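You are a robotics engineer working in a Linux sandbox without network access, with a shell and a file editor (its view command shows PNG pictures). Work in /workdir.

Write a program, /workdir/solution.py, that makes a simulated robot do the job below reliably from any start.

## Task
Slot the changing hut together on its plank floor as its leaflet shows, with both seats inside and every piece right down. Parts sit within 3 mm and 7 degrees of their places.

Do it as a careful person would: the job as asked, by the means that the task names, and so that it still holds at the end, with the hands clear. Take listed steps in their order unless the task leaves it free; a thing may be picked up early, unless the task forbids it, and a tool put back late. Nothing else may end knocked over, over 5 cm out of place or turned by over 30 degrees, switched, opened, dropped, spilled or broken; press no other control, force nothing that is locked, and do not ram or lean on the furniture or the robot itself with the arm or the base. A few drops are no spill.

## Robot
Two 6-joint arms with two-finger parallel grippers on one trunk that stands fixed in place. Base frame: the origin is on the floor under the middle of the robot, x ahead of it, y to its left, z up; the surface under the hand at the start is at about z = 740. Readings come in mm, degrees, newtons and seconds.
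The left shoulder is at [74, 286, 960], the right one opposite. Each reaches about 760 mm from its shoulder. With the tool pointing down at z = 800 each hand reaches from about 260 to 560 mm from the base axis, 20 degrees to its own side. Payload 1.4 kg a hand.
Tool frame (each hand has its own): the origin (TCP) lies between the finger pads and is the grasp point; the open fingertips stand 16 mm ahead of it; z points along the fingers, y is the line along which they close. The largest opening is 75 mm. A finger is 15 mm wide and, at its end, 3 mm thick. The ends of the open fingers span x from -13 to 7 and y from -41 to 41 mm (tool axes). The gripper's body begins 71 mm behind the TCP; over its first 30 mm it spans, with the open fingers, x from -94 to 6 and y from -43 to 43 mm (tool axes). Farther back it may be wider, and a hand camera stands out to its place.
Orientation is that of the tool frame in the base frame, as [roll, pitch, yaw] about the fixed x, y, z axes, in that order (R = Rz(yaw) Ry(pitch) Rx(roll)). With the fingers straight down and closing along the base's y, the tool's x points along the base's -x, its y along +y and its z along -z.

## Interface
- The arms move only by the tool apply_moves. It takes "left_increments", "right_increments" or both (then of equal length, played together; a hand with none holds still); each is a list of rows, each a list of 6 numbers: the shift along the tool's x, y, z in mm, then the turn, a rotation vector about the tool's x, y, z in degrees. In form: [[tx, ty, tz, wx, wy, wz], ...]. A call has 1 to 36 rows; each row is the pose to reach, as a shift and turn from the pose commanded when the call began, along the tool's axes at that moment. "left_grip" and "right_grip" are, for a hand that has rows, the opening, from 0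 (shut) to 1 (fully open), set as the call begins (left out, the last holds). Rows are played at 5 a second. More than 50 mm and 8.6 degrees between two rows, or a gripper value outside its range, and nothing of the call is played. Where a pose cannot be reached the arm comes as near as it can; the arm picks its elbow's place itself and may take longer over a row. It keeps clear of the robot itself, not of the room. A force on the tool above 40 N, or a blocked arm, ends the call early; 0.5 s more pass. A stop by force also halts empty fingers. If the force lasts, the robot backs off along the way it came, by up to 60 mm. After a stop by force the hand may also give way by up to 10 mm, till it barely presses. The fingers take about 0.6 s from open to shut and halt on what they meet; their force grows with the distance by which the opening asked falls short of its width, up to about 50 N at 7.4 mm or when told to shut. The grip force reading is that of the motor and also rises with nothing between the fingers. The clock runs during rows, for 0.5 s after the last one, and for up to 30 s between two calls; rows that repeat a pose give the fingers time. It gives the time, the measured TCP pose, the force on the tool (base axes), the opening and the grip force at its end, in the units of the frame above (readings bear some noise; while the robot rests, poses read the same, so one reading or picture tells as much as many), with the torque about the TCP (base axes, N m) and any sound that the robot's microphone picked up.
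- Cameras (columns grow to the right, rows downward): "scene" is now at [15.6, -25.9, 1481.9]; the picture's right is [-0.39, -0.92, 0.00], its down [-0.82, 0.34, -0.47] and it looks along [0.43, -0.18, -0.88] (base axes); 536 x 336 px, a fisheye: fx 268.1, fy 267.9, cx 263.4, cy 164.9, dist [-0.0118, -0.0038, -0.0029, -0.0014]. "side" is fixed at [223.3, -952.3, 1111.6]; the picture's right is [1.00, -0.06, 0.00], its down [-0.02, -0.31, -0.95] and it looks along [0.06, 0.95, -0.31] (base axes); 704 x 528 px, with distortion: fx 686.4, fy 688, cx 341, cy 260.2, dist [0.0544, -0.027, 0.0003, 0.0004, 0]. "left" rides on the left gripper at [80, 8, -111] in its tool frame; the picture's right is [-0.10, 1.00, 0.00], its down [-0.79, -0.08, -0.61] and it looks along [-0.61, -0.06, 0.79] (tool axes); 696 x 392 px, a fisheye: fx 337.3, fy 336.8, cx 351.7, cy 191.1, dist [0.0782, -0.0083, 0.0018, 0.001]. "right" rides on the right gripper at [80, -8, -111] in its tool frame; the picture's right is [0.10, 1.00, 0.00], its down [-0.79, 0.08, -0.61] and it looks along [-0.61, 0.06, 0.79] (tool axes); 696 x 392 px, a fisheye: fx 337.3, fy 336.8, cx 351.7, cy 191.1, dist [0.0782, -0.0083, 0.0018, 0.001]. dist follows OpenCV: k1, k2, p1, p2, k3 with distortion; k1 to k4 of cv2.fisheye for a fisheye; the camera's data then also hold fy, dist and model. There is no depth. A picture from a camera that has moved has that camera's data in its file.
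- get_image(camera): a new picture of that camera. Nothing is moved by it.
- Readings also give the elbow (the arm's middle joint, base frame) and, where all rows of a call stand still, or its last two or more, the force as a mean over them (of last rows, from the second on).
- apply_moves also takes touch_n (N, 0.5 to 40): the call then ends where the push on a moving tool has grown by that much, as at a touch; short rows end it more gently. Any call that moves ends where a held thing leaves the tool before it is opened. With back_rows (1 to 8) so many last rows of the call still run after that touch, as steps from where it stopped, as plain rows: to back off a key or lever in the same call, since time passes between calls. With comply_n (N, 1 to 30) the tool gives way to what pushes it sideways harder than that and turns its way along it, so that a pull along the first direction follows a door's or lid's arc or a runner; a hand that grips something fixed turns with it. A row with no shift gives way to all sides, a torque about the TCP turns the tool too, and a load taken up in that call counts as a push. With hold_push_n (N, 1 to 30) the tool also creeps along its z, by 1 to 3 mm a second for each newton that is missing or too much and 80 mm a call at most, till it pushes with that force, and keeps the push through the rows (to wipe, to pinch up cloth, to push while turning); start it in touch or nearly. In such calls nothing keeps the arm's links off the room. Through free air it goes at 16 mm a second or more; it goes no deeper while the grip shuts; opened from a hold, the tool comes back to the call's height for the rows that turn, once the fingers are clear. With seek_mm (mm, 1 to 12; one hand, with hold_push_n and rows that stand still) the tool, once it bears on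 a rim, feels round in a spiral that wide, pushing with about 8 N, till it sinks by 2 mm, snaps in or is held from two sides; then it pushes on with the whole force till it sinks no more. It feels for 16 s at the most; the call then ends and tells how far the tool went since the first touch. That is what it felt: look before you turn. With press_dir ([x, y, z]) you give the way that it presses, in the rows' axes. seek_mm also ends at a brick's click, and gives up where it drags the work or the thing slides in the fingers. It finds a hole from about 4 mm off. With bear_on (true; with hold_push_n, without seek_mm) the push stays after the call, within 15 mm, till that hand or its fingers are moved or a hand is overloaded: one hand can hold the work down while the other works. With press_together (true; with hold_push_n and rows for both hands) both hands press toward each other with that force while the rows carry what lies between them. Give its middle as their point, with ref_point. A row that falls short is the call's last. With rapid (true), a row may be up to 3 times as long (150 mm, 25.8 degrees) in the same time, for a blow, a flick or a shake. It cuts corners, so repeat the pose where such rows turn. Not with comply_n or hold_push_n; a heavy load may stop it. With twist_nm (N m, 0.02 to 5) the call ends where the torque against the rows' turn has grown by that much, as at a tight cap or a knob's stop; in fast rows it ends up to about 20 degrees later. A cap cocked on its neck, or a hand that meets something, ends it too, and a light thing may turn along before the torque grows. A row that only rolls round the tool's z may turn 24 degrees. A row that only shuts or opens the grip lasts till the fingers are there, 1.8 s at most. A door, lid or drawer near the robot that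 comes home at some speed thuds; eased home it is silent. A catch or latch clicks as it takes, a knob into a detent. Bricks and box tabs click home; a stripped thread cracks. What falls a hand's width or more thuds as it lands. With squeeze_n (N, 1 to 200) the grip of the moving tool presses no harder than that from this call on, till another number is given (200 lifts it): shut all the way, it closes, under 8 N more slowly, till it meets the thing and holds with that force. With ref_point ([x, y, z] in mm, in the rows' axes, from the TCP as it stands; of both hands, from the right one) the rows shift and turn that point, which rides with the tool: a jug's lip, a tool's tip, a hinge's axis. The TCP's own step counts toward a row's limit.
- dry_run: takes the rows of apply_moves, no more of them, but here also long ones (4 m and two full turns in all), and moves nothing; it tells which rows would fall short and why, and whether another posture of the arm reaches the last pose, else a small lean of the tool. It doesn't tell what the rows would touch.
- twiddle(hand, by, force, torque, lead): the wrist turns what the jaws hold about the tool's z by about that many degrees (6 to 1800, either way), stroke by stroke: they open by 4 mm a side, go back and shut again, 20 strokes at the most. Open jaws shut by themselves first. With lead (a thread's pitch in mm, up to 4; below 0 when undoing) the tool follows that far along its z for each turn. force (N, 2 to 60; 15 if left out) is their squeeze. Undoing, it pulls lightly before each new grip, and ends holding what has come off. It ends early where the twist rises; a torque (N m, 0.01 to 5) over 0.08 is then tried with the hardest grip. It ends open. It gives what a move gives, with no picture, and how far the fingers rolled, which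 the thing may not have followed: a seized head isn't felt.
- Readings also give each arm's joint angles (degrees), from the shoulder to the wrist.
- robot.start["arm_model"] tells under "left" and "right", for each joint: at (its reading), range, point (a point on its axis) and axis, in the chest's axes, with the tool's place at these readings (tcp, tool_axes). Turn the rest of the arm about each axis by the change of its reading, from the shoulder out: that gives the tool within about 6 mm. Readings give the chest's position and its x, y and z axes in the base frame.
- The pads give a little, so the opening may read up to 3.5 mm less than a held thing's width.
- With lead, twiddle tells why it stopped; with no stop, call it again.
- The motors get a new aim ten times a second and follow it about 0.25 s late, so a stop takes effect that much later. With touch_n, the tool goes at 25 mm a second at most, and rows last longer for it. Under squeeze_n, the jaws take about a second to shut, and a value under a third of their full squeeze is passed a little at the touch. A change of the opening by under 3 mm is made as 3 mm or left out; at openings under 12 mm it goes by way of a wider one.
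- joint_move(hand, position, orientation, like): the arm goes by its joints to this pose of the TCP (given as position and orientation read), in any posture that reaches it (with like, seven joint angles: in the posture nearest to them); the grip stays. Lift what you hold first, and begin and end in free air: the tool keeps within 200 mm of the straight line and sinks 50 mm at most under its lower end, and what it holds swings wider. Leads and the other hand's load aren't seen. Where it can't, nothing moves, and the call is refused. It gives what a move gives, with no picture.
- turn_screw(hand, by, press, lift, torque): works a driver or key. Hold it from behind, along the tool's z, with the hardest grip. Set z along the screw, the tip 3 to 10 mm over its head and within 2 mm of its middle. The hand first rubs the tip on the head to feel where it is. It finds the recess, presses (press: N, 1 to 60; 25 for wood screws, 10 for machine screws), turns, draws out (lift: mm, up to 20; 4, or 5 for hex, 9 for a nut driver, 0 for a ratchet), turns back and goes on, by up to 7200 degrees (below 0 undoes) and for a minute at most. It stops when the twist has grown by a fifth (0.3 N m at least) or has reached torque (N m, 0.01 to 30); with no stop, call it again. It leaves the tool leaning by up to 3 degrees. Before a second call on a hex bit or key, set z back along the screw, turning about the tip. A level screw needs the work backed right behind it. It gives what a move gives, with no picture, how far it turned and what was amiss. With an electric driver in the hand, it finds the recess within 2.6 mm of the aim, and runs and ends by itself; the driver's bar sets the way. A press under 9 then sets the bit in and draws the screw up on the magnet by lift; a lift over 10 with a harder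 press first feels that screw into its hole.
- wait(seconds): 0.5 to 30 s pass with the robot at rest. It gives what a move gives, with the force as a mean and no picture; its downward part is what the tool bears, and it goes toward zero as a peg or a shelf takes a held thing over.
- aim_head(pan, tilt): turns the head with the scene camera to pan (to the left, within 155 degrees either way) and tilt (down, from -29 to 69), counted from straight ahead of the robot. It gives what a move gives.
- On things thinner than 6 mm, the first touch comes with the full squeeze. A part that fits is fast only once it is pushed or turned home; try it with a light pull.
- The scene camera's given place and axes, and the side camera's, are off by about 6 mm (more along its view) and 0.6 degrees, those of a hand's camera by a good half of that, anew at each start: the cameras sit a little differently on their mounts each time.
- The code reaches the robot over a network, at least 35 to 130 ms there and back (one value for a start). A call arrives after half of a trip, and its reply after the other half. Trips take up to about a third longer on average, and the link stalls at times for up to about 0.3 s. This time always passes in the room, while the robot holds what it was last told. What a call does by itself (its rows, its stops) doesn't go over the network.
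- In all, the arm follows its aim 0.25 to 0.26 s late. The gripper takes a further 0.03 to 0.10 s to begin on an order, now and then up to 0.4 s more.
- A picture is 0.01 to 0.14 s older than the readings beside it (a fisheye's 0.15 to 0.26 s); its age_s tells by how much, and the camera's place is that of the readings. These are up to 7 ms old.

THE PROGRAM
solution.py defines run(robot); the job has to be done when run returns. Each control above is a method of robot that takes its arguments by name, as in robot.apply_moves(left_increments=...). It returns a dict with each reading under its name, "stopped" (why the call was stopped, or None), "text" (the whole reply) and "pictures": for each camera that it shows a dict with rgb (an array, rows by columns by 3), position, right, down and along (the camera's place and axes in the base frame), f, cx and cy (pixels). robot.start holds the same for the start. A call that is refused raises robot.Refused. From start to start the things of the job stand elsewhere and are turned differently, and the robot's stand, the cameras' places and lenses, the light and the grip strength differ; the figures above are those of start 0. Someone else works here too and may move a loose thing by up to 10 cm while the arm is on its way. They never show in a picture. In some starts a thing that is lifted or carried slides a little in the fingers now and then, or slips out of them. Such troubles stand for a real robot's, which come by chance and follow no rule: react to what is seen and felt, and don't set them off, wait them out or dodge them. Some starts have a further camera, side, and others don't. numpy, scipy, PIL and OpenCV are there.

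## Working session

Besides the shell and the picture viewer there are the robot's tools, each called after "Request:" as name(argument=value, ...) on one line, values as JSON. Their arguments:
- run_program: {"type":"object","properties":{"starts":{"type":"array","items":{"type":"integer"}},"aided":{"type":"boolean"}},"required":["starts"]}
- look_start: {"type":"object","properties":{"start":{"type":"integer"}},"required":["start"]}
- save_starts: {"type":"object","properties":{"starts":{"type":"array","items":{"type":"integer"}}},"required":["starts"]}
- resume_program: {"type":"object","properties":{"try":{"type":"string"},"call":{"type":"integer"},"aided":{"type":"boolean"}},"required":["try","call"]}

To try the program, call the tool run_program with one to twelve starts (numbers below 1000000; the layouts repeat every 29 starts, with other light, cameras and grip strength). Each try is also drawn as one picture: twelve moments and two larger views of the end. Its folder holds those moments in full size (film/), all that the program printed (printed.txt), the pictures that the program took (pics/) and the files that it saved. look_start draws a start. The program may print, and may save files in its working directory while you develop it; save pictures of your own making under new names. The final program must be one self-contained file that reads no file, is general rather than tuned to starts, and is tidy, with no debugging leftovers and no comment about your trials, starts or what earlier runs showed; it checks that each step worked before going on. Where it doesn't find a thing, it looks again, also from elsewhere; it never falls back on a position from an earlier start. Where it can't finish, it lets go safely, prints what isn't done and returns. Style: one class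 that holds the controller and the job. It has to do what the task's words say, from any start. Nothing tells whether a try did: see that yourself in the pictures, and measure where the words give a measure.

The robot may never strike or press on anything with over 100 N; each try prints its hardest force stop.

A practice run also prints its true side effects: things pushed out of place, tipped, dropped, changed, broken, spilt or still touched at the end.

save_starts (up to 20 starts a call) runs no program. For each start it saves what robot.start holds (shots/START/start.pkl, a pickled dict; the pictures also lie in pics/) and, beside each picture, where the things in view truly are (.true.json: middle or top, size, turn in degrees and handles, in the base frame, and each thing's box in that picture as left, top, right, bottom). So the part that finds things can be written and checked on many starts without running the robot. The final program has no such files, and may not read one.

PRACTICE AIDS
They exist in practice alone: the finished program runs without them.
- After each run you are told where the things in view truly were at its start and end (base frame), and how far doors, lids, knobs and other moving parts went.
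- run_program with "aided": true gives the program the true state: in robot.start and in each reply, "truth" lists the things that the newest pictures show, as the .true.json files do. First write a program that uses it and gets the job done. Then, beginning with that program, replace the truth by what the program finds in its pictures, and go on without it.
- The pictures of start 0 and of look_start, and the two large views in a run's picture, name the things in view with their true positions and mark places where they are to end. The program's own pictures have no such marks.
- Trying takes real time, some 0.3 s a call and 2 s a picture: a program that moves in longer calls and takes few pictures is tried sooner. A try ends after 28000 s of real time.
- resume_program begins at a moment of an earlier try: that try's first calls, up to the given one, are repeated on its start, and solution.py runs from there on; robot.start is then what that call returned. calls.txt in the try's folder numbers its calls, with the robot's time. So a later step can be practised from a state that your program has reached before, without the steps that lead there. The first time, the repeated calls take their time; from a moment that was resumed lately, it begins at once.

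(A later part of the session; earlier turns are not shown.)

View /tmp/m.png

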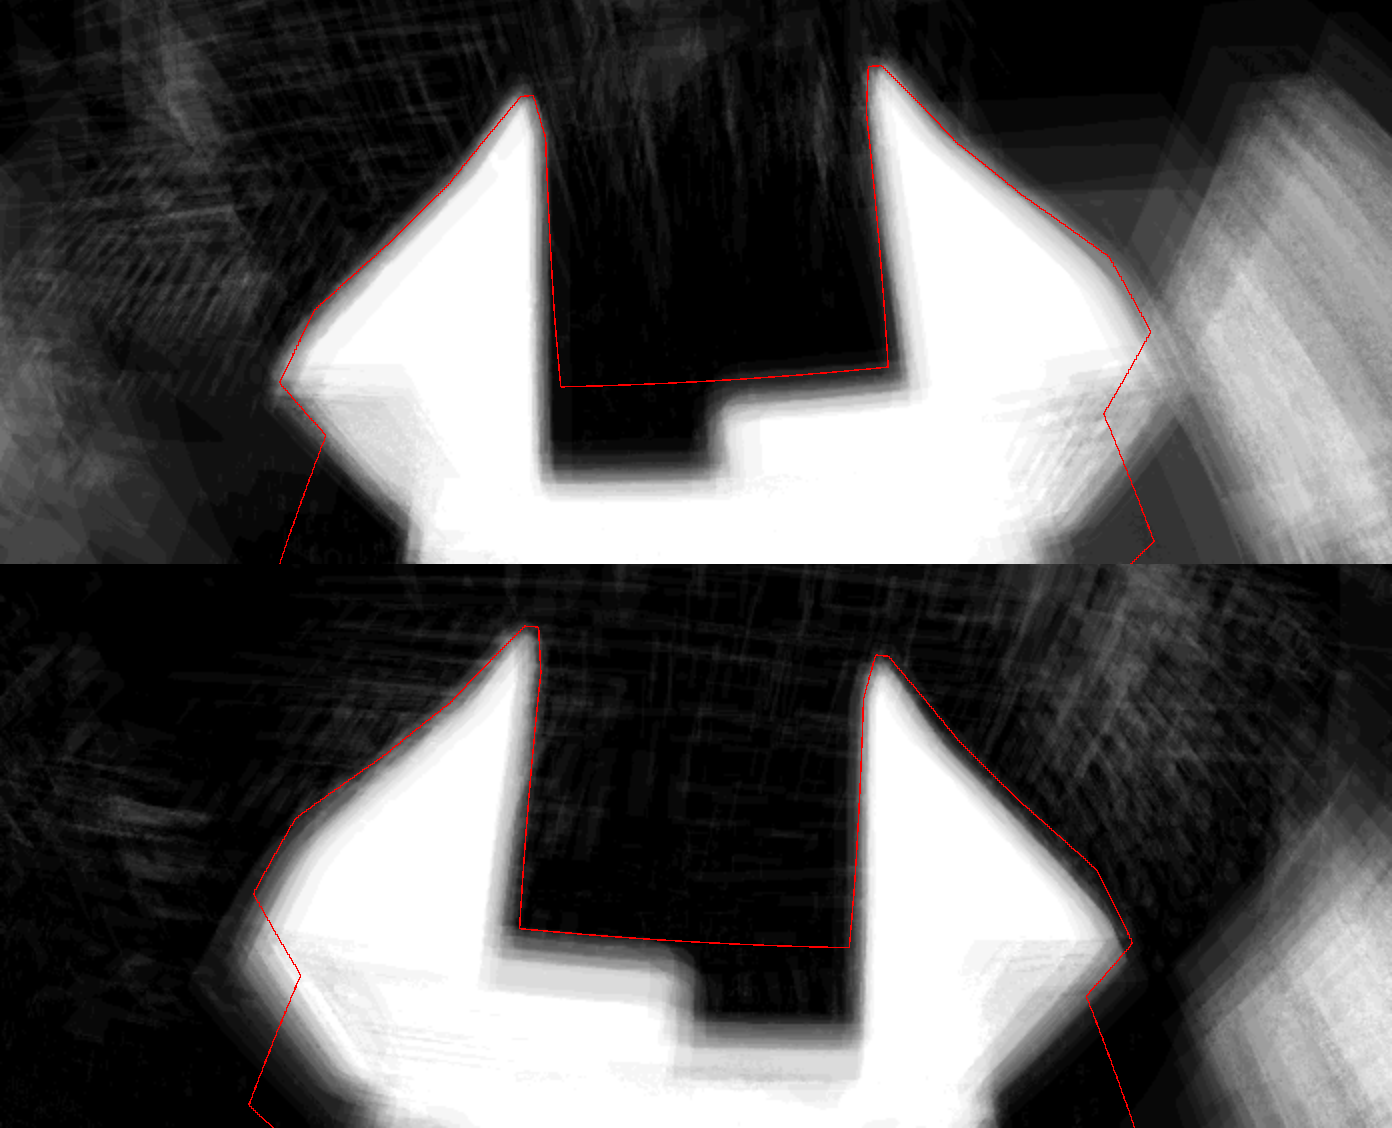

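```bash
cd /workdir; ls; ls dev dev/src runs; wc -l dev/src/* dev/*.py
```

```text
dev
pics
runs
shots
solution.py
start0
dev:
base0.py
camlib.py
e1.py
e2.py
e3.py
e4.py
e5.py
plot.py
sheet.py
src
vis.py

dev/src:
00_head.py
05_kit.py
20_vision.py

runs:
003_start0
004_start15
005_start15
005_start25
006_start15
007_start15
008_start25
   76 dev/src/00_head.py
  176 dev/src/05_kit.py
  245 dev/src/20_vision.py
   97 dev/base0.py
   43 dev/camlib.py
   18 dev/e1.py
   46 dev/e2.py
   17 dev/e3.py
   32 dev/e4.py
   48 dev/e5.py
   20 dev/plot.py
   10 dev/sheet.py
   52 dev/vis.py
  880 total
```

```bash
cd /workdir; cat dev/src/00_head.py dev/src/05_kit.py
```

```text
"""Slots the changing hut together on its plank floor.

The program carries a drawing of the kit. It renders that drawing for a camera
and fits the edges to the picture, which gives the true place of the hand and of
each piece. Lengths are in mm and angles in degrees. Poses are 4 x 4 matrices in
the floor's frame (origin in the middle of its top, x to its back, z up) unless
they are called readings, which are in the robot's base frame.
"""
import itertools
from types import SimpleNamespace as Record

import cv2
import numpy as np
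from scipy.spatial.transform import Rotation

inv = np.linalg.inv
norm = np.linalg.norm


# ------------------------------------------------------------------- poses

def frame(at=(0, 0, 0), turn=(0, 0, 0)):
    """The pose with this origin and this rotation vector."""
    pose = np.eye(4)
    pose[:3, :3] = cv2.Rodrigues(np.radians(np.asarray(turn, float)))[0]
    pose[:3, 3] = at
    return pose


def six(pose):
    """A pose as its origin and rotation vector."""
    return np.r_[pose[:3, 3], Rotation.from_matrix(pose[:3, :3]).as_rotvec(degrees=True)]


def nudged(pose, step):
    """The pose after a shift and turn along its own axes."""
    return pose @ frame(step[:3], step[3:])


def raised(pose, height):
    return frame((0, 0, height)) @ pose


def apply(pose, points):
    return np.asarray(points) @ pose[:3, :3].T + pose[:3, 3]


def flat(x, y, z, yaw=0):
    return frame((x, y, z), (0, 0, yaw))


def heading(pose):
    return np.degrees(np.arctan2(pose[1, 0], pose[0, 0]))


def hand_pose(at, yaw=0, pitch=0, roll=0):
    """A tool pointing down, then rolled, pitched forward and yawed."""
    return frame(at, (0, 0, yaw)) @ frame(turn=(0, -pitch, 0)) @ frame(turn=(roll, 0, 0)) @ frame(turn=(0, 180, 0))


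def project(lens, points):
    """Pixels of points that are given in a fisheye camera's frame."""
    radius = np.hypot(points[..., 0], points[..., 1]) + 1e-9
    angle = np.arctan2(radius, points[..., 2])
    scale = angle * np.polyval(lens.poly, np.minimum(angle, 1.4) ** 2) / radius
    return points[..., :2] * scale[..., None] * lens.focal + lens.centre


def unproject(lens, pixels):
    """Rays with z = 1 through pixels of a fisheye camera."""
    plane = (np.asarray(pixels, float) - lens.centre) / lens.focal
    radius = norm(plane, axis=-1) + 1e-9
    angles = np.linspace(0, 1.4, 3000)
    angle = np.interp(radius, angles * np.polyval(lens.poly, angles ** 2), angles)
    return np.concatenate([plane * (np.tan(angle) / radius)[..., None], np.ones_like(radius)[..., None]], -1)


# ------------------------------------------------------------------ shapes

WOOD, PLANK, SEAM, TABLE = (210, 170, 110), (215, 180, 115), (165, 130, 80), (205, 160, 105)
GREY, CREAM, WHITE, BLACK = (190, 193, 188), (220, 208, 182), (228, 222, 215), (42, 42, 42)
TEAL, YELLOW, NAVY, GREEN = (45, 145, 128), (245, 180, 30), (28, 38, 50), (45, 110, 40)
PINK, PURPLE, RED, ORANGE = (215, 95, 135), (130, 70, 170), (195, 38, 32), (240, 115, 40)
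SLOT_WALL, SLOT_BED = (60, 42, 22), (70, 52, 30)


def face(corners, colour, outward):
    """A convex face. With no colour it is an opening in what was drawn before."""
    corners = np.array(corners, float)
    normal = np.cross(corners, np.roll(corners, -1, 0)).sum(0)
    if norm(normal) < 1e-6:
        return []
    if normal @ outward < 0:
        corners, normal = corners[::-1], -normal
    return [(corners, normal / norm(normal), colour)]


def tube(ring, other, colour, sign=1):
    """The faces between two convex rings; with sign -1 they are seen from inside."""
    ring, other = np.array(ring, float), np.array(other, float)
    middle = (ring.mean(0) + other.mean(0)) / 2
    quads = [np.array([ring[i - 1], ring[i], other[i], other[i - 1]]) for i in range(len(ring))]
    return [f for quad in quads for f in face(quad, colour, sign * (quad.mean(0) - middle))]


def solid(ring, other, colour):
    along = np.mean(other, 0) - np.mean(ring, 0)
    return tube(ring, other, colour) + face(ring, colour, -along) + face(other, colour, along)


def oblong(x0, x1, y0, y1, z):
    return [(x0, y0, z), (x1, y0, z), (x1, y1, z), (x0, y1, z)]


def box(x0, x1, y0, y1, z0, z1, colour):
    return solid(oblong(x0, x1, y0, y1, z0), oblong(x0, x1, y0, y1, z1), colour)


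def circle(x, y, z, radius, count=16):
    return [(x + radius * np.cos(a), y + radius * np.sin(a), z) for a in np.arange(count) * 2 * np.pi / count]


def pit(mouth, throat, depth):
    """A blind hole whose mouth narrows to its throat."""
    bed = np.array(throat) * (1, 1, 0) + (0, 0, mouth[0][2] - depth)
    return (face(mouth, None, (0, 0, 1)) + tube(mouth, throat, WOOD, -1) + tube(throat, bed, SLOT_WALL, -1)
            + face(bed, SLOT_BED, (0, 0, 1)))


def slot(x, y, z, size_x, size_y, lead=1.2, depth=11):
    a, b = size_x / 2, size_y / 2
    return pit(oblong(x - a - lead, x + a + lead, y - b - lead, y + b + lead, z),
               oblong(x - a, x + a, y - b, y + b, z - 2), depth)


def round_hole(x, y, z, radius, depth):
    return pit(circle(x, y, z, radius + 1.2), circle(x, y, z - 2, radius), depth)


def plate(bottom, top, colours, rim, stripe=1000):
    """A 3 mm plate in the x-z plane, from the right halves of its lower and upper outline."""
    bottom, top = (np.array([(-x, z) for x, z in half[::-1]] + half, float) for half in (bottom, top))
    cuts = [x for x in (np.arange(-9, 9) + .5) * stripe if abs(x) < top[-1, 0]]
    cuts = np.unique(np.round(np.r_[bottom[:, 0], top[:, 0], cuts], 3))
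    faces = []
    for a, b in zip(cuts, cuts[1:]):
        corners = [(x, np.interp(x + inward, *line.T)) for x, inward, line in
                   ((a, 1e-4, bottom), (b, -1e-4, bottom), (b, -1e-4, top), (a, 1e-4, top))]
        colour = colours[round((a + b) / 2 / stripe) % len(colours)]
        for side in (-1, 1):
            faces += face([(x, 1.5 * side, z) for x, z in corners], colour, (0, side, 0))
    outline = np.vstack([bottom, top[::-1]])
    for (x0, z0), (x1, z1) in zip(outline, np.roll(outline, -1, 0)):
        faces += face([(x0, -1.5, z0), (x1, -1.5, z1), (x1, 1.5, z1), (x0, 1.5, z0)], rim, (z1 - z0, 0, x0 - x1))
    return faces


def painted(corners, colour, layer):
    """A patch of paint on both sides of a plate; corners are (x, z, ...)."""
    return [f for side in (-1, 1)
            for f in face([(c[0], side * (1.5 + .02 * layer), c[1]) for c in corners], colour, (0, side, 0))]


def porthole(z, radius, ring):
    return painted(circle(0, z, 0, ring), CREAM, 1) + painted(circle(0, z, 0, radius), NAVY, 2)


def tab(half, width):
    return [(half - 2, -10), (half, -7), (half, 0), (width, 0)]


def gable_faces():
    top = [(0, 108), (36, 83.1), (38.2, 72), (38.2, 38), (41.8, 38), (41.8, 72), (44, 77.5), (52, 72)]
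    return plate(tab(25, 52), top, (CREAM, TEAL), CREAM, 10.4) + porthole(70, 8.2, 11)


def wall_faces(colours, doorway):
    notch = [(-4.5, 0), (-1.9, 7), (-1.9, 38), (1.9, 38), (1.9, 7), (4.5, 0)]
    bottom = notch[3:] + doorway + [(70 + x, z) for x, z in notch] + [(83, 0)]
    return plate(bottom, [(83, 76)], colours, CREAM, 10.4)


def door_faces(colour):
    return (plate(tab(11, 16), [(16, 56)], (colour,), CREAM) + porthole(42, 6, 8)
            + painted(oblong(-12, 12, 4, 25.5, 0), CREAM, 1) + painted(oblong(-11.2, 11.2, 4.8, 24.7, 0), colour, 2))


def fence_faces():
    top = [(x + dx, z) for x in (0, 12, 24) for dx, z in ((-4, 19), (-4, 28), (0, 34), (4, 28), (4, 19))]
    return plate(tab(18, 28), top[2:-1], (CREAM,), CREAM)


def seat_faces():
    return box(-18, 18, -7.5, 7.5, 0, 26, WOOD) + box(-23, 23, -10, 10, 26, 29, ORANGE)


def roof_faces():
    faces = box(-75, 75, -7, 7, 45, 61, WHITE) + round_hole(0, 0, 61, 3.3, 14)
    for side in (-1, 1):
        section = [(0, 42.5), (side * 61.3, 0), (side * 63, 2.5), (0, 46.1)]
        faces += solid([(-88, y, z) for y, z in section], [(88, y, z) for y, z in section], RED)
        end = [(0, 42.5), (-26, 24.5), (26, 24.5)]
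        faces += solid([(side * 73, y, z) for y, z in end], [(side * 76, y, z) for y, z in end], RED)
    return faces


def flag_faces():
    pennant = [(3, 44), (30, 53), (3, 62)]
    return (solid(circle(0, 0, 0, 3, 10), circle(0, 0, 62, 3, 10), WOOD)
            + solid([(x, -.5, z) for x, z in pennant], [(x, .5, z) for x, z in pennant], GREEN))


def board_faces():
    """The work board with the plank floor and the two racks."""
    faces = box(-180, 140, -360, 360, -22, -16, GREY) + box(-95, 95, -110, 110, -16, 0, PLANK)
    faces += box(-150, 120, 145, 335, -16, -2, WOOD) + box(55, 128, -340, -150, -16, -2, WOOD)
    for x in range(-84, 85, 12):
        faces += face(oblong(x - .3, x + .3, -110, 110, .02), SEAM, (0, 0, 1))
    for x, y, z in [(30, y, 0) for y in (-70, 0, 70)] + [(60, y, -2) for y in (170, 220, 270)]:
        faces += slot(x, y, z, 50.6, 3.6)
    for x, y, z in (-31, 53, 0), (-31, -53, 0), (-55, 170, -2), (-55, 220, -2):
        faces += slot(x, y, z, 22.6, 3.6)
    for x, y, z in (-83, 72, 0), (-83, -72, 0), (-135, 180, -2), (-135, 270, -2):
        faces += slot(x, y, z, 3.6, 36.6)
    for x, y in (50, 35), (50, -35):
        faces += slot(x, y, 0, 16, 37)
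    for x in 68, 115:
        faces += slot(x, -245, -2, 3.6, 167)
    return faces + round_hole(-55, 290, -2, 3.3, 13)


def finger_faces(side):
    """One finger in the tool's frame, with its pad at y = 0."""
    sections = [(16, -6, 0, 3), (-14, -36, 0, 11), (-30, -56, .5, 18), (-46, -94, 1, 27), (-61, -94, 1, 27)]
    rings = [oblong(back, 6, side * inner, side * outer, z) for z, back, inner, outer in sections]
    return [f for a, b in zip(rings, rings[1:]) for f in solid(a, b, BLACK)]


def palm_faces():
    """The gripper's body, the wrist and the hand camera in the tool's frame."""
    return (box(-94, 6, -52, 52, -90, -61, BLACK) + box(-74, -14, -30, 30, -205, -90, BLACK)
            + box(-14, 76, -10, 10, -128, -120, BLACK) + box(74, 104, -22, 22, -138, -104, BLACK))


def shape(faces):
    """Faces packed for drawing."""
    rims = [(c[:, None] + (np.roll(c, -1, 0) - c)[:, None] * np.arange(4)[:, None] / 4).reshape(-1, 3)
            for c, _, _ in faces]
    return Record(rims=np.vstack(rims), starts=np.cumsum([0] + [len(r) for r in rims]),
                  normals=np.array([n for _, n, _ in faces]), opening=[c is None for _, _, c in faces],
                  colours=np.array([c or BLACK for _, _, c in faces], float))
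```

```bash
cd /workdir; cat dev/src/20_vision.py; cat dev/vis.py
```

```text
    # ------------------------------------------------------------ pictures

    def lens_of(self, camera, picture):
        """A camera's optics, with four rays for each pixel."""
        if camera not in self.lenses:
            height, width = picture["rgb"].shape[:2]
            lens = Record(poly=np.r_[np.asarray(picture["dist"])[3::-1], 1], size=(width, height),
                          focal=np.array([picture["f"], picture["fy"]]), centre=np.array([picture["cx"], picture["cy"]]))
            row, column = np.mgrid[:2 * height, :2 * width]
            pixels = np.stack([column / 2 - .25 + (row % 2 - .5) / 4, row / 2 - .25 - (column % 2 - .5) / 4], -1)
            rays = unproject(lens, pixels).astype("f4")
            lens.ray_x, lens.ray_y = rays[..., 0].copy(), rays[..., 1].copy()
            self.lenses[camera] = lens
        return self.lenses[camera]

    @staticmethod
    def tones(rgb, blur):
        """Brightness and two colour contrasts on a log scale, which light and shade shift but don't stretch."""
        logs = np.log(cv2.GaussianBlur(rgb.astype("f4"), (0, 0), blur) + 25)
        return logs @ np.array([[.33, 1, .5], [.33, -1, .5], [.33, 0, -1]], "f4")

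    @staticmethod
    def slopes(tones):
        return np.stack([cv2.Sobel(tones, -1, 1, 0) / 8, cv2.Sobel(tones, -1, 0, 1) / 8], -1)

    def view_of(self, camera, picture):
        reading = np.eye(4)
        axes = np.array([picture["right"], picture["down"], picture["along"]]).T
        reading[:3, :3], reading[:3, 3] = Rotation.from_matrix(axes).as_matrix(), picture["position"]
        return Record(camera=camera, lens=self.lens_of(camera, picture), rgb=picture["rgb"], reading=reading,
                      tones=self.tones(picture["rgb"], .6), pose=None)

    @staticmethod
    def render(lens, camera_pose, things):
        """Draws (shape, pose) pairs. Gives the picture and, for each ray, 1 / depth and the thing it meets."""
        nearness = np.zeros(lens.ray_x.shape, "f4")
        label = np.zeros(lens.ray_x.shape, "i2")
        colours, owners = [TABLE], [-1]
        to_camera = inv(camera_pose)
        for index, (mesh, pose) in enumerate(things):
            seen = to_camera @ pose
            rims, normals = apply(seen, mesh.rims), mesh.normals @ seen[:3, :3].T
            offsets = (normals * rims[mesh.starts[:-1]]).sum(1)
            pixels = 2 * project(lens, rims)
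            low, high = (f.reduceat(pixels, mesh.starts[:-1]) for f in (np.minimum, np.maximum))
            margin = 3 + (high - low).max(1, keepdims=True) ** 2 / 8000
            low, high = (np.clip(v, 0, 2 * np.array(lens.size)).astype(int) for v in (low - margin, high + margin))
            ahead = np.maximum.reduceat(rims[:, 2], mesh.starts[:-1]) > 5
            upness = mesh.normals @ pose[2, :3]
            shaded = mesh.colours * np.interp(upness, (-1, 0, 1), (.4, .55, 1))[:, None]
            for i in np.flatnonzero((offsets < -1e-3) & ahead & (high > low).all(1)):
                window = np.s_[low[i, 1]:high[i, 1], low[i, 0]:high[i, 0]]
                x, y = lens.ray_x[window], lens.ray_y[window]
                corners = rims[mesh.starts[i]:mesh.starts[i + 1]:4].tolist()
                a, b, c = (normals[i] / offsets[i]).tolist()
                near = a * x + b * y + c
                hit = near > (0 if mesh.opening[i] else nearness[window])
                for (px, py, pz), (qx, qy, qz) in zip(corners, corners[1:] + corners[:1]):
                    hit &= (py * qz - pz * qy) * x + (pz * qx - px * qz) * y <= py * qx - px * qy
                np.copyto(nearness[window], 0 if mesh.opening[i] else near, where=hit)
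                np.copyto(label[window], len(colours), where=hit)
                colours.append(shaded[i])
                owners.append(index)
        image = cv2.resize(np.array(colours).astype("u1")[label], lens.size, interpolation=cv2.INTER_AREA)
        return image, nearness, np.array(owners, "i1")[label]

    @staticmethod
    def profiles(tones, pixels, normals, reach):
        """The change of the tones across edges, from -reach to reach pixels."""
        steps = np.arange(-reach - .5, reach + 1)[None, :, None] * normals[:, None] + pixels[:, None]
        along = normals[:, None, ::-1] * (1, -1)
        lines = sum(cv2.remap(tones, (steps + shift * along).astype("f4"), None, cv2.INTER_LINEAR,
                              borderMode=cv2.BORDER_REPLICATE) for shift in (-1, 0, 1))
        return np.diff(lines, axis=1) / 3

    def edges(self, view, bodies):
        """Points on the drawn edges of the bodies that have a weight, each with the profile it should show."""
        image, nearness, owner = self.render(view.lens, view.pose, [(b.shape, b.pose) for b in bodies])
        tones = self.tones(image, 1.0)
        slopes = self.slopes(tones)
        xx, xy, yy = (cv2.GaussianBlur((slopes[..., i] * slopes[..., j]).sum(2), (0, 0), 1.0)
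                      for i, j in ((0, 0), (0, 1), (1, 1)))
        strength = np.sqrt((slopes ** 2).sum((2, 3)))
        straight = np.hypot(xx - yy, 2 * xy) > .6 * (xx + yy)
        height, width = strength.shape
        cells = (strength * straight)[:height // 4 * 4, :width // 4 * 4].reshape(height // 4, 4, -1, 4)
        cells = cells.swapaxes(1, 2).reshape(height // 4, -1, 16)
        row, column = np.nonzero(cells.max(2) > .02)
        best = cells[row, column].argmax(1)
        row, column = 4 * row + best // 4, 4 * column + best % 4
        keep = (row > 4) & (row < height - 5) & (column > 4) & (column < width - 5)
        row, column = row[keep], column[keep]
        angle = np.arctan2(2 * xy[row, column], (xx - yy)[row, column]) / 2
        normals = np.stack([np.cos(angle), np.sin(angle)], 1)
        dx, dy = np.rint(normals).astype(int).T
        keep = strength[row, column] >= np.maximum(strength[row + dy, column + dx], strength[row - dy, column - dx])
        rows, columns = (np.stack([2 * v[:, None] + offset.ravel() for v, offset in
                                   zip((row, column), np.mgrid[-2:4, -2:4])]))
        near, owners = nearness[rows, columns], owner[rows, columns]
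        body = owners[np.arange(len(row)), near.argmax(1)]
        weights = np.array([b.weight for b in bodies] + [0])
        masks = np.array([b.masks for b in bodies] + [False])
        masked = cv2.dilate(masks[owner[::2, ::2]].astype("u1"), np.ones((11, 11)))[row, column]
        keep &= (weights[body] > 0) & ((masked == 0) | masks[body])
        own = (owners == body[:, None]) & (near > .97 * near.max(1, keepdims=True))
        depth = own.sum(1) / ((near * own).sum(1) + 1e-9)
        pixels, normals, body = np.stack([column, row], 1)[keep].astype(float), normals[keep], body[keep]
        found = Record(body=body, pixels=pixels, normals=normals, weight=weights[body], image=image,
                       points=apply(view.pose, unproject(view.lens, pixels) * depth[keep, None]), expected=None)
        if len(body):
            found.expected = self.profiles(tones, pixels, normals, 3)
            found.slope = np.einsum("nij,nj->ni", slopes[row, column][keep], normals)
        return found

    def matches(self, view, pixels, normals, expected, reach):
        """For each edge and each shift across it: how well its profile fits there, and the exact shift."""
        windows = np.lib.stride_tricks.sliding_window_view(self.profiles(view.tones, pixels, normals, reach + 4), 7, 1)
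        expected = expected * np.hanning(11)[2:-2, None]
        size = norm(expected, axis=(1, 2))[:, None] + 1e-9
        overlap = np.einsum("nsck,nkc->ns", windows, expected) / size
        likeness = overlap / np.sqrt(np.einsum("nsck,nsck->ns", windows, windows) + (.35 * size) ** 2 + .02 ** 2)
        before, peak, after = overlap[:, :-2], overlap[:, 1:-1], overlap[:, 2:]
        quality = np.where((peak >= before) & (peak > after), np.clip(likeness[:, 1:-1], 0, 1) ** 3, 0)
        fraction = np.clip((after - before) / (2 * np.maximum(2 * peak - before - after, 1e-6)), -.5, .5)
        return quality, np.arange(-reach, reach + 1) + fraction

    @staticmethod
    def align(quality, places, rates, weight, state):
        """The change of the unknowns that lays the edges on their matches, heeding ever nearer matches only."""
        change = np.zeros(len(state))
        for width in np.geomspace(.35 * quality.shape[1], .8, 10):
            belief = quality * np.exp(-.5 * ((places - (rates @ change)[:, None]) / width) ** 2)
            total = belief.sum(1)
            trust = weight * total / (total + .08) * belief.max(1) ** .3 / max(width, 1) ** 2
            information = rates.T @ (rates * trust[:, None]) + np.eye(len(state))
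            change = np.linalg.solve(information, rates.T @ (trust * (belief * places).sum(1) / (total + 1e-9)) - state)
        misses = places - (rates @ change)[:, None]
        return change, information, (quality * np.exp(-.5 * (misses / 1.2) ** 2)).max(1)

    @staticmethod
    def motion(view, found, bodies, unknowns):
        """How the edge points move in the picture with each unknown, in pixels for each of its sigmas."""
        to_camera = inv(view.pose)
        seen = apply(to_camera, found.points)
        flow = np.stack([project(view.lens, seen + step) - project(view.lens, seen - step)
                         for step in np.eye(3) / 2], -1) @ to_camera[:3, :3]
        columns = []
        for unknown in unknowns:
            moves = [any(b is m for m in unknown.moves) for b in bodies]
            sign = np.array(moves, float)[found.body] - any(view is m for m in unknown.moves)
            arm = found.points - unknown.pose[:3, 3]
            axes = unknown.pose[:3, :3].T
            shifts = np.concatenate([np.tile(axes, (len(arm), 1, 1)), np.radians(np.cross(axes, arm[:, None]))], 1)
            columns.append(sign[:, None, None] * (flow @ shifts.swapaxes(1, 2)) @ unknown.spread)
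        return np.concatenate(columns, 2)

    def search(self, view, found, motion, state):
        """Tries a grid of larger steps along the least certain directions, refines the best ones, and picks one."""
        odds = found.weight * np.minimum(norm(found.slope, axis=1), .1) ** 2
        chosen = np.random.default_rng(0).choice(len(odds), min(len(odds), 400), False, odds / odds.sum())
        motion, pixels, normals = motion[chosen], found.pixels[chosen], found.normals[chosen]
        _, gains, directions = np.linalg.svd(motion.reshape(-1, motion.shape[2]) / np.sqrt(len(motion)), False)
        gains, directions = gains[:4], directions[:4]
        cell = 2.
        while np.prod(2 * np.floor(3 * gains / cell) + 1) > 9000:
            cell *= 1.1
        counts = np.floor(3 * gains / cell).astype(int)
        grid = np.stack(np.meshgrid(*[np.arange(-n, n + 1) * cell / (g + 1e-9) for n, g in zip(counts, gains)],
                                    indexing="ij"), -1).reshape(-1, len(gains))
        grid = grid[norm(grid, axis=1) <= 3.3]
        steps = grid @ directions
        slopes = self.slopes(self.tones(view.rgb, .9))
        slopes /= np.sqrt((slopes ** 2).sum((2, 3), keepdims=True) + .03 ** 2)
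        field = cv2.GaussianBlur(slopes.reshape(*slopes.shape[:2], 6), (0, 0), cell / 3)
        wanted = (found.slope[chosen, :, None] * normals[:, None]).reshape(-1, 6).astype("f4")
        wanted /= np.sqrt((wanted ** 2).sum(1, keepdims=True) + .03 ** 2)
        spots = np.rint(pixels + np.einsum("nij,hj->hni", motion, steps, optimize=True)).astype(int)
        spots = np.clip(spots, 0, np.array(view.lens.size) - 1)
        scores = np.einsum("hnc,nc->h", field[spots[..., 1], spots[..., 0]], wanted)
        scores *= 1 - .02 * ((steps + state) ** 2).sum(1)
        rates, weight = np.einsum("ni,nij->nj", normals, motion), found.weight[chosen]
        results = []
        while len(results) < 14 and scores.max() > -np.inf:
            best = scores.argmax()
            scores[norm((grid - grid[best]) * gains, axis=1) < 1.5 * cell] = -np.inf
            step = steps[best]
            for reach in (int(cell) + 3, 3):
                matched = self.matches(view, pixels + motion @ step, normals, found.expected[chosen], reach)
                change, _, support = self.align(*matched, rates, weight, state + step)
                step = step + change
            results.append((support.mean() * (1 - .01 * ((step + state) ** 2).sum()), step))
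        return max(results, key=lambda result: result[0])[1]

    def fit(self, views, unknowns, wide=False, passes=(6, 3)):
        """Moves cameras and bodies, within the unknowns' spreads, till the drawing lies on the pictures.

        views are (view, bodies) pairs. Each body is left with the share of its edges that were found (score),
        each unknown with what it has moved (step) and the spread that remains (left).
        """
        ends = np.cumsum([u.spread.shape[1] for u in unknowns])
        state = np.zeros(ends[-1])
        information = np.eye(len(state))

        def advance(change):
            state[:] += change
            for unknown, part in zip(unknowns, np.split(change, ends[:-1])):
                shift = nudged(unknown.pose, unknown.spread @ part) @ inv(unknown.pose)
                for thing in [unknown] + unknown.moves:
                    thing.pose = shift @ thing.pose

        for view, bodies in views * wide:
            found = self.edges(view, bodies)
            if len(found.body) > 5:
                advance(self.search(view, found, self.motion(view, found, bodies, unknowns), state))
        for reach in passes:
            sets = [(view, bodies, self.edges(view, bodies)) for view, bodies in views]
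            for view, bodies, found in sets:
                view.drawing = found.image
                for body in bodies:
                    body.score, body.count = 0, 0
            sets = [s for s in sets if len(s[2].body)]
            if not sets:
                break
            rates = np.vstack([np.einsum("ni,nij->nj", f.normals, self.motion(v, f, b, unknowns)) for v, b, f in sets])
            matched = [self.matches(v, f.pixels, f.normals, f.expected, reach) for v, _, f in sets]
            weight = np.concatenate([f.weight for _, _, f in sets])
            change, information, support = self.align(*map(np.vstack, zip(*matched)), rates, weight, state)
            advance(change)
            good = support > .08
            names = np.concatenate([np.array([id(b) for b in bodies])[f.body] for _, bodies, f in sets])
            for body in (b for _, bodies, _ in sets for b in bodies):
                body.count = int((names == id(body)).sum())
                body.score = good[names == id(body)].sum() / max(body.count, 1)
            self.last_fit = Record(sets=sets, good=good, matched=matched, moved=rates @ change)
        covariance = inv(information)
        for unknown, part in zip(unknowns, np.split(np.arange(len(state)), ends[:-1])):
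            unknown.step = unknown.spread @ state[part]
            unknown.left = unknown.spread @ np.linalg.cholesky(covariance[np.ix_(part, part)])

    @staticmethod
    def unknown(pose, spread, *moves):
        """A shift and turn along the axes of pose, of these cameras and bodies, with its sigmas."""
        spread = np.asarray(spread, float)
        return Record(pose=pose, spread=np.diag(spread) if spread.ndim == 1 else spread, moves=list(moves))

import pickle,time,sys
src=lambda n:open('/workdir/dev/src/'+n).read()
exec(src('00_head.py')+src('05_kit.py')+'class V:\n'+src('20_vision.py'))
np.set_printoptions(precision=2,suppress=True,linewidth=170)
v=V(); v.lenses={}
def body(faces,pose,w=1,masks=False,name=''): return Record(shape=shape(faces),pose=pose,weight=w,masks=masks,name=name)
def kit():
    B=[body(board_faces(),np.eye(4),name='board')]
    for y in(170,220,270): B.append(body(gable_faces(),flat(60,y,-2),.5,name='gable%d'%y))
    B.append(body(door_faces(PINK),flat(-55,170,-2),.5,name='pink'));B.append(body(door_faces(PURPLE),flat(-55,220,-2),.5,name='purple'))
    for y in(180,270): B.append(body(fence_faces(),flat(-135,y,-2,90),.5,name='fence%d'%y))
    B.append(body(wall_faces((CREAM,TEAL),[]),flat(115,-245,-13,90),.5,name='plain'))
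    B.append(body(wall_faces((WHITE,YELLOW),[(19,0),(19,58),(51,58),(51,0)]),flat(68,-245,-13,90),.5,name='doorway'))
    B.append(body(roof_faces(),flat(-38,-245,-16,90),.5,name='roof'))
    B.append(body(flag_faces(),flat(-55,290,-14,90),0,name='flag'))
    return B
def hand(tool,gap,w=0):
    return [body(finger_faces(s),tool@frame((0,s*gap/2,0)),w,True,'finger') for s in(-1,1)]+[body(palm_faces(),tool,0,True,'palm')]
def rpose(r,h):
    T=np.eye(4);T[:3,:3]=Rotation.from_euler('xyz',r[h+'_orientation'],degrees=True).as_matrix();T[:3,3]=r[h+'_position'];return T
def overlay(view,s=2,k=0,side=False):
    im=cv2.resize(view.rgb[...,::-1],None,fx=s,fy=s,interpolation=cv2.INTER_CUBIC).copy()
    lf=v.last_fit; o=0
    for vw,bs,f in lf.sets:
        n=len(f.body)
        if vw is view:
            for p,g in zip(f.pixels,lf.good[o:o+n]): cv2.circle(im,tuple(int(x) for x in (p+.5)*s),1,(0,255,0) if g else (0,0,255),-1)
        o+=n
    if side: im=np.hstack([im,cv2.resize(view.drawing[...,::-1],None,fx=s,fy=s,interpolation=cv2.INTER_CUBIC)])
    return im[::-1,::-1] if view.camera!='scene' else im
def locate(e,F,B,sig=(8,8,8,2.5,2.5,1.5)):
    h=e['cam']; view=v.view_of(h,e['pic']); view.pose=inv(frame(F))@view.reading
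    tool=inv(frame(F))@rpose(e['last'],h); H=hand(tool,e['last'][h+'_finger_gap'])
    u=v.unknown(tool,sig,view,*H)
    v.fit([(view,B+H)],[u],True,(8,4,3)); return view,u,H
def rectify(view,img,pose,a,b,ra,rb,s=6,grid=10,o=(0,0,0)):
    A=np.arange(ra[0],ra[1],1/s);B=np.arange(rb[1],rb[0],-1/s)
    X=np.array(o)+A[None,:,None]*np.array(a)+B[:,None,None]*np.array(b)
    U=project(view.lens,apply(inv(view.pose)@pose,X)).astype('f4')
    im=cv2.remap(np.ascontiguousarray(img[...,::-1]),U[...,0],U[...,1],cv2.INTER_CUBIC)
    if grid:
        for q in range(int(np.ceil(ra[0]/grid))*grid,int(ra[1]),grid):
            x=int(round((q-ra[0])*s)); cv2.putText(im,str(q),(x-10,10),0,0.35,(255,0,0),1)
            for w in range(int(np.ceil(rb[0]/grid))*grid,int(rb[1]),grid):
                cv2.drawMarker(im,(x,int(round((rb[1]-w)*s))),(255,0,0),0,5,1)
        for w in range(int(np.ceil(rb[0]/grid))*grid,int(rb[1]),grid):
            cv2.putText(im,str(w),(0,int((rb[1]-w)*s)+4),0,0.35,(255,0,0),1)
    return im
def stack(rows):
    rows=[[np.pad(i,((0,max(j.shape[0] for j in r)-i.shape[0]),(0,0),(0,0))) for i in r] for r in rows]
    rows=[np.hstack(r) for r in rows]; W=max(r.shape[1] for r in rows)
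    return np.vstack([np.pad(r,((0,0),(0,W-r.shape[1]),(0,0))) for r in rows])
```

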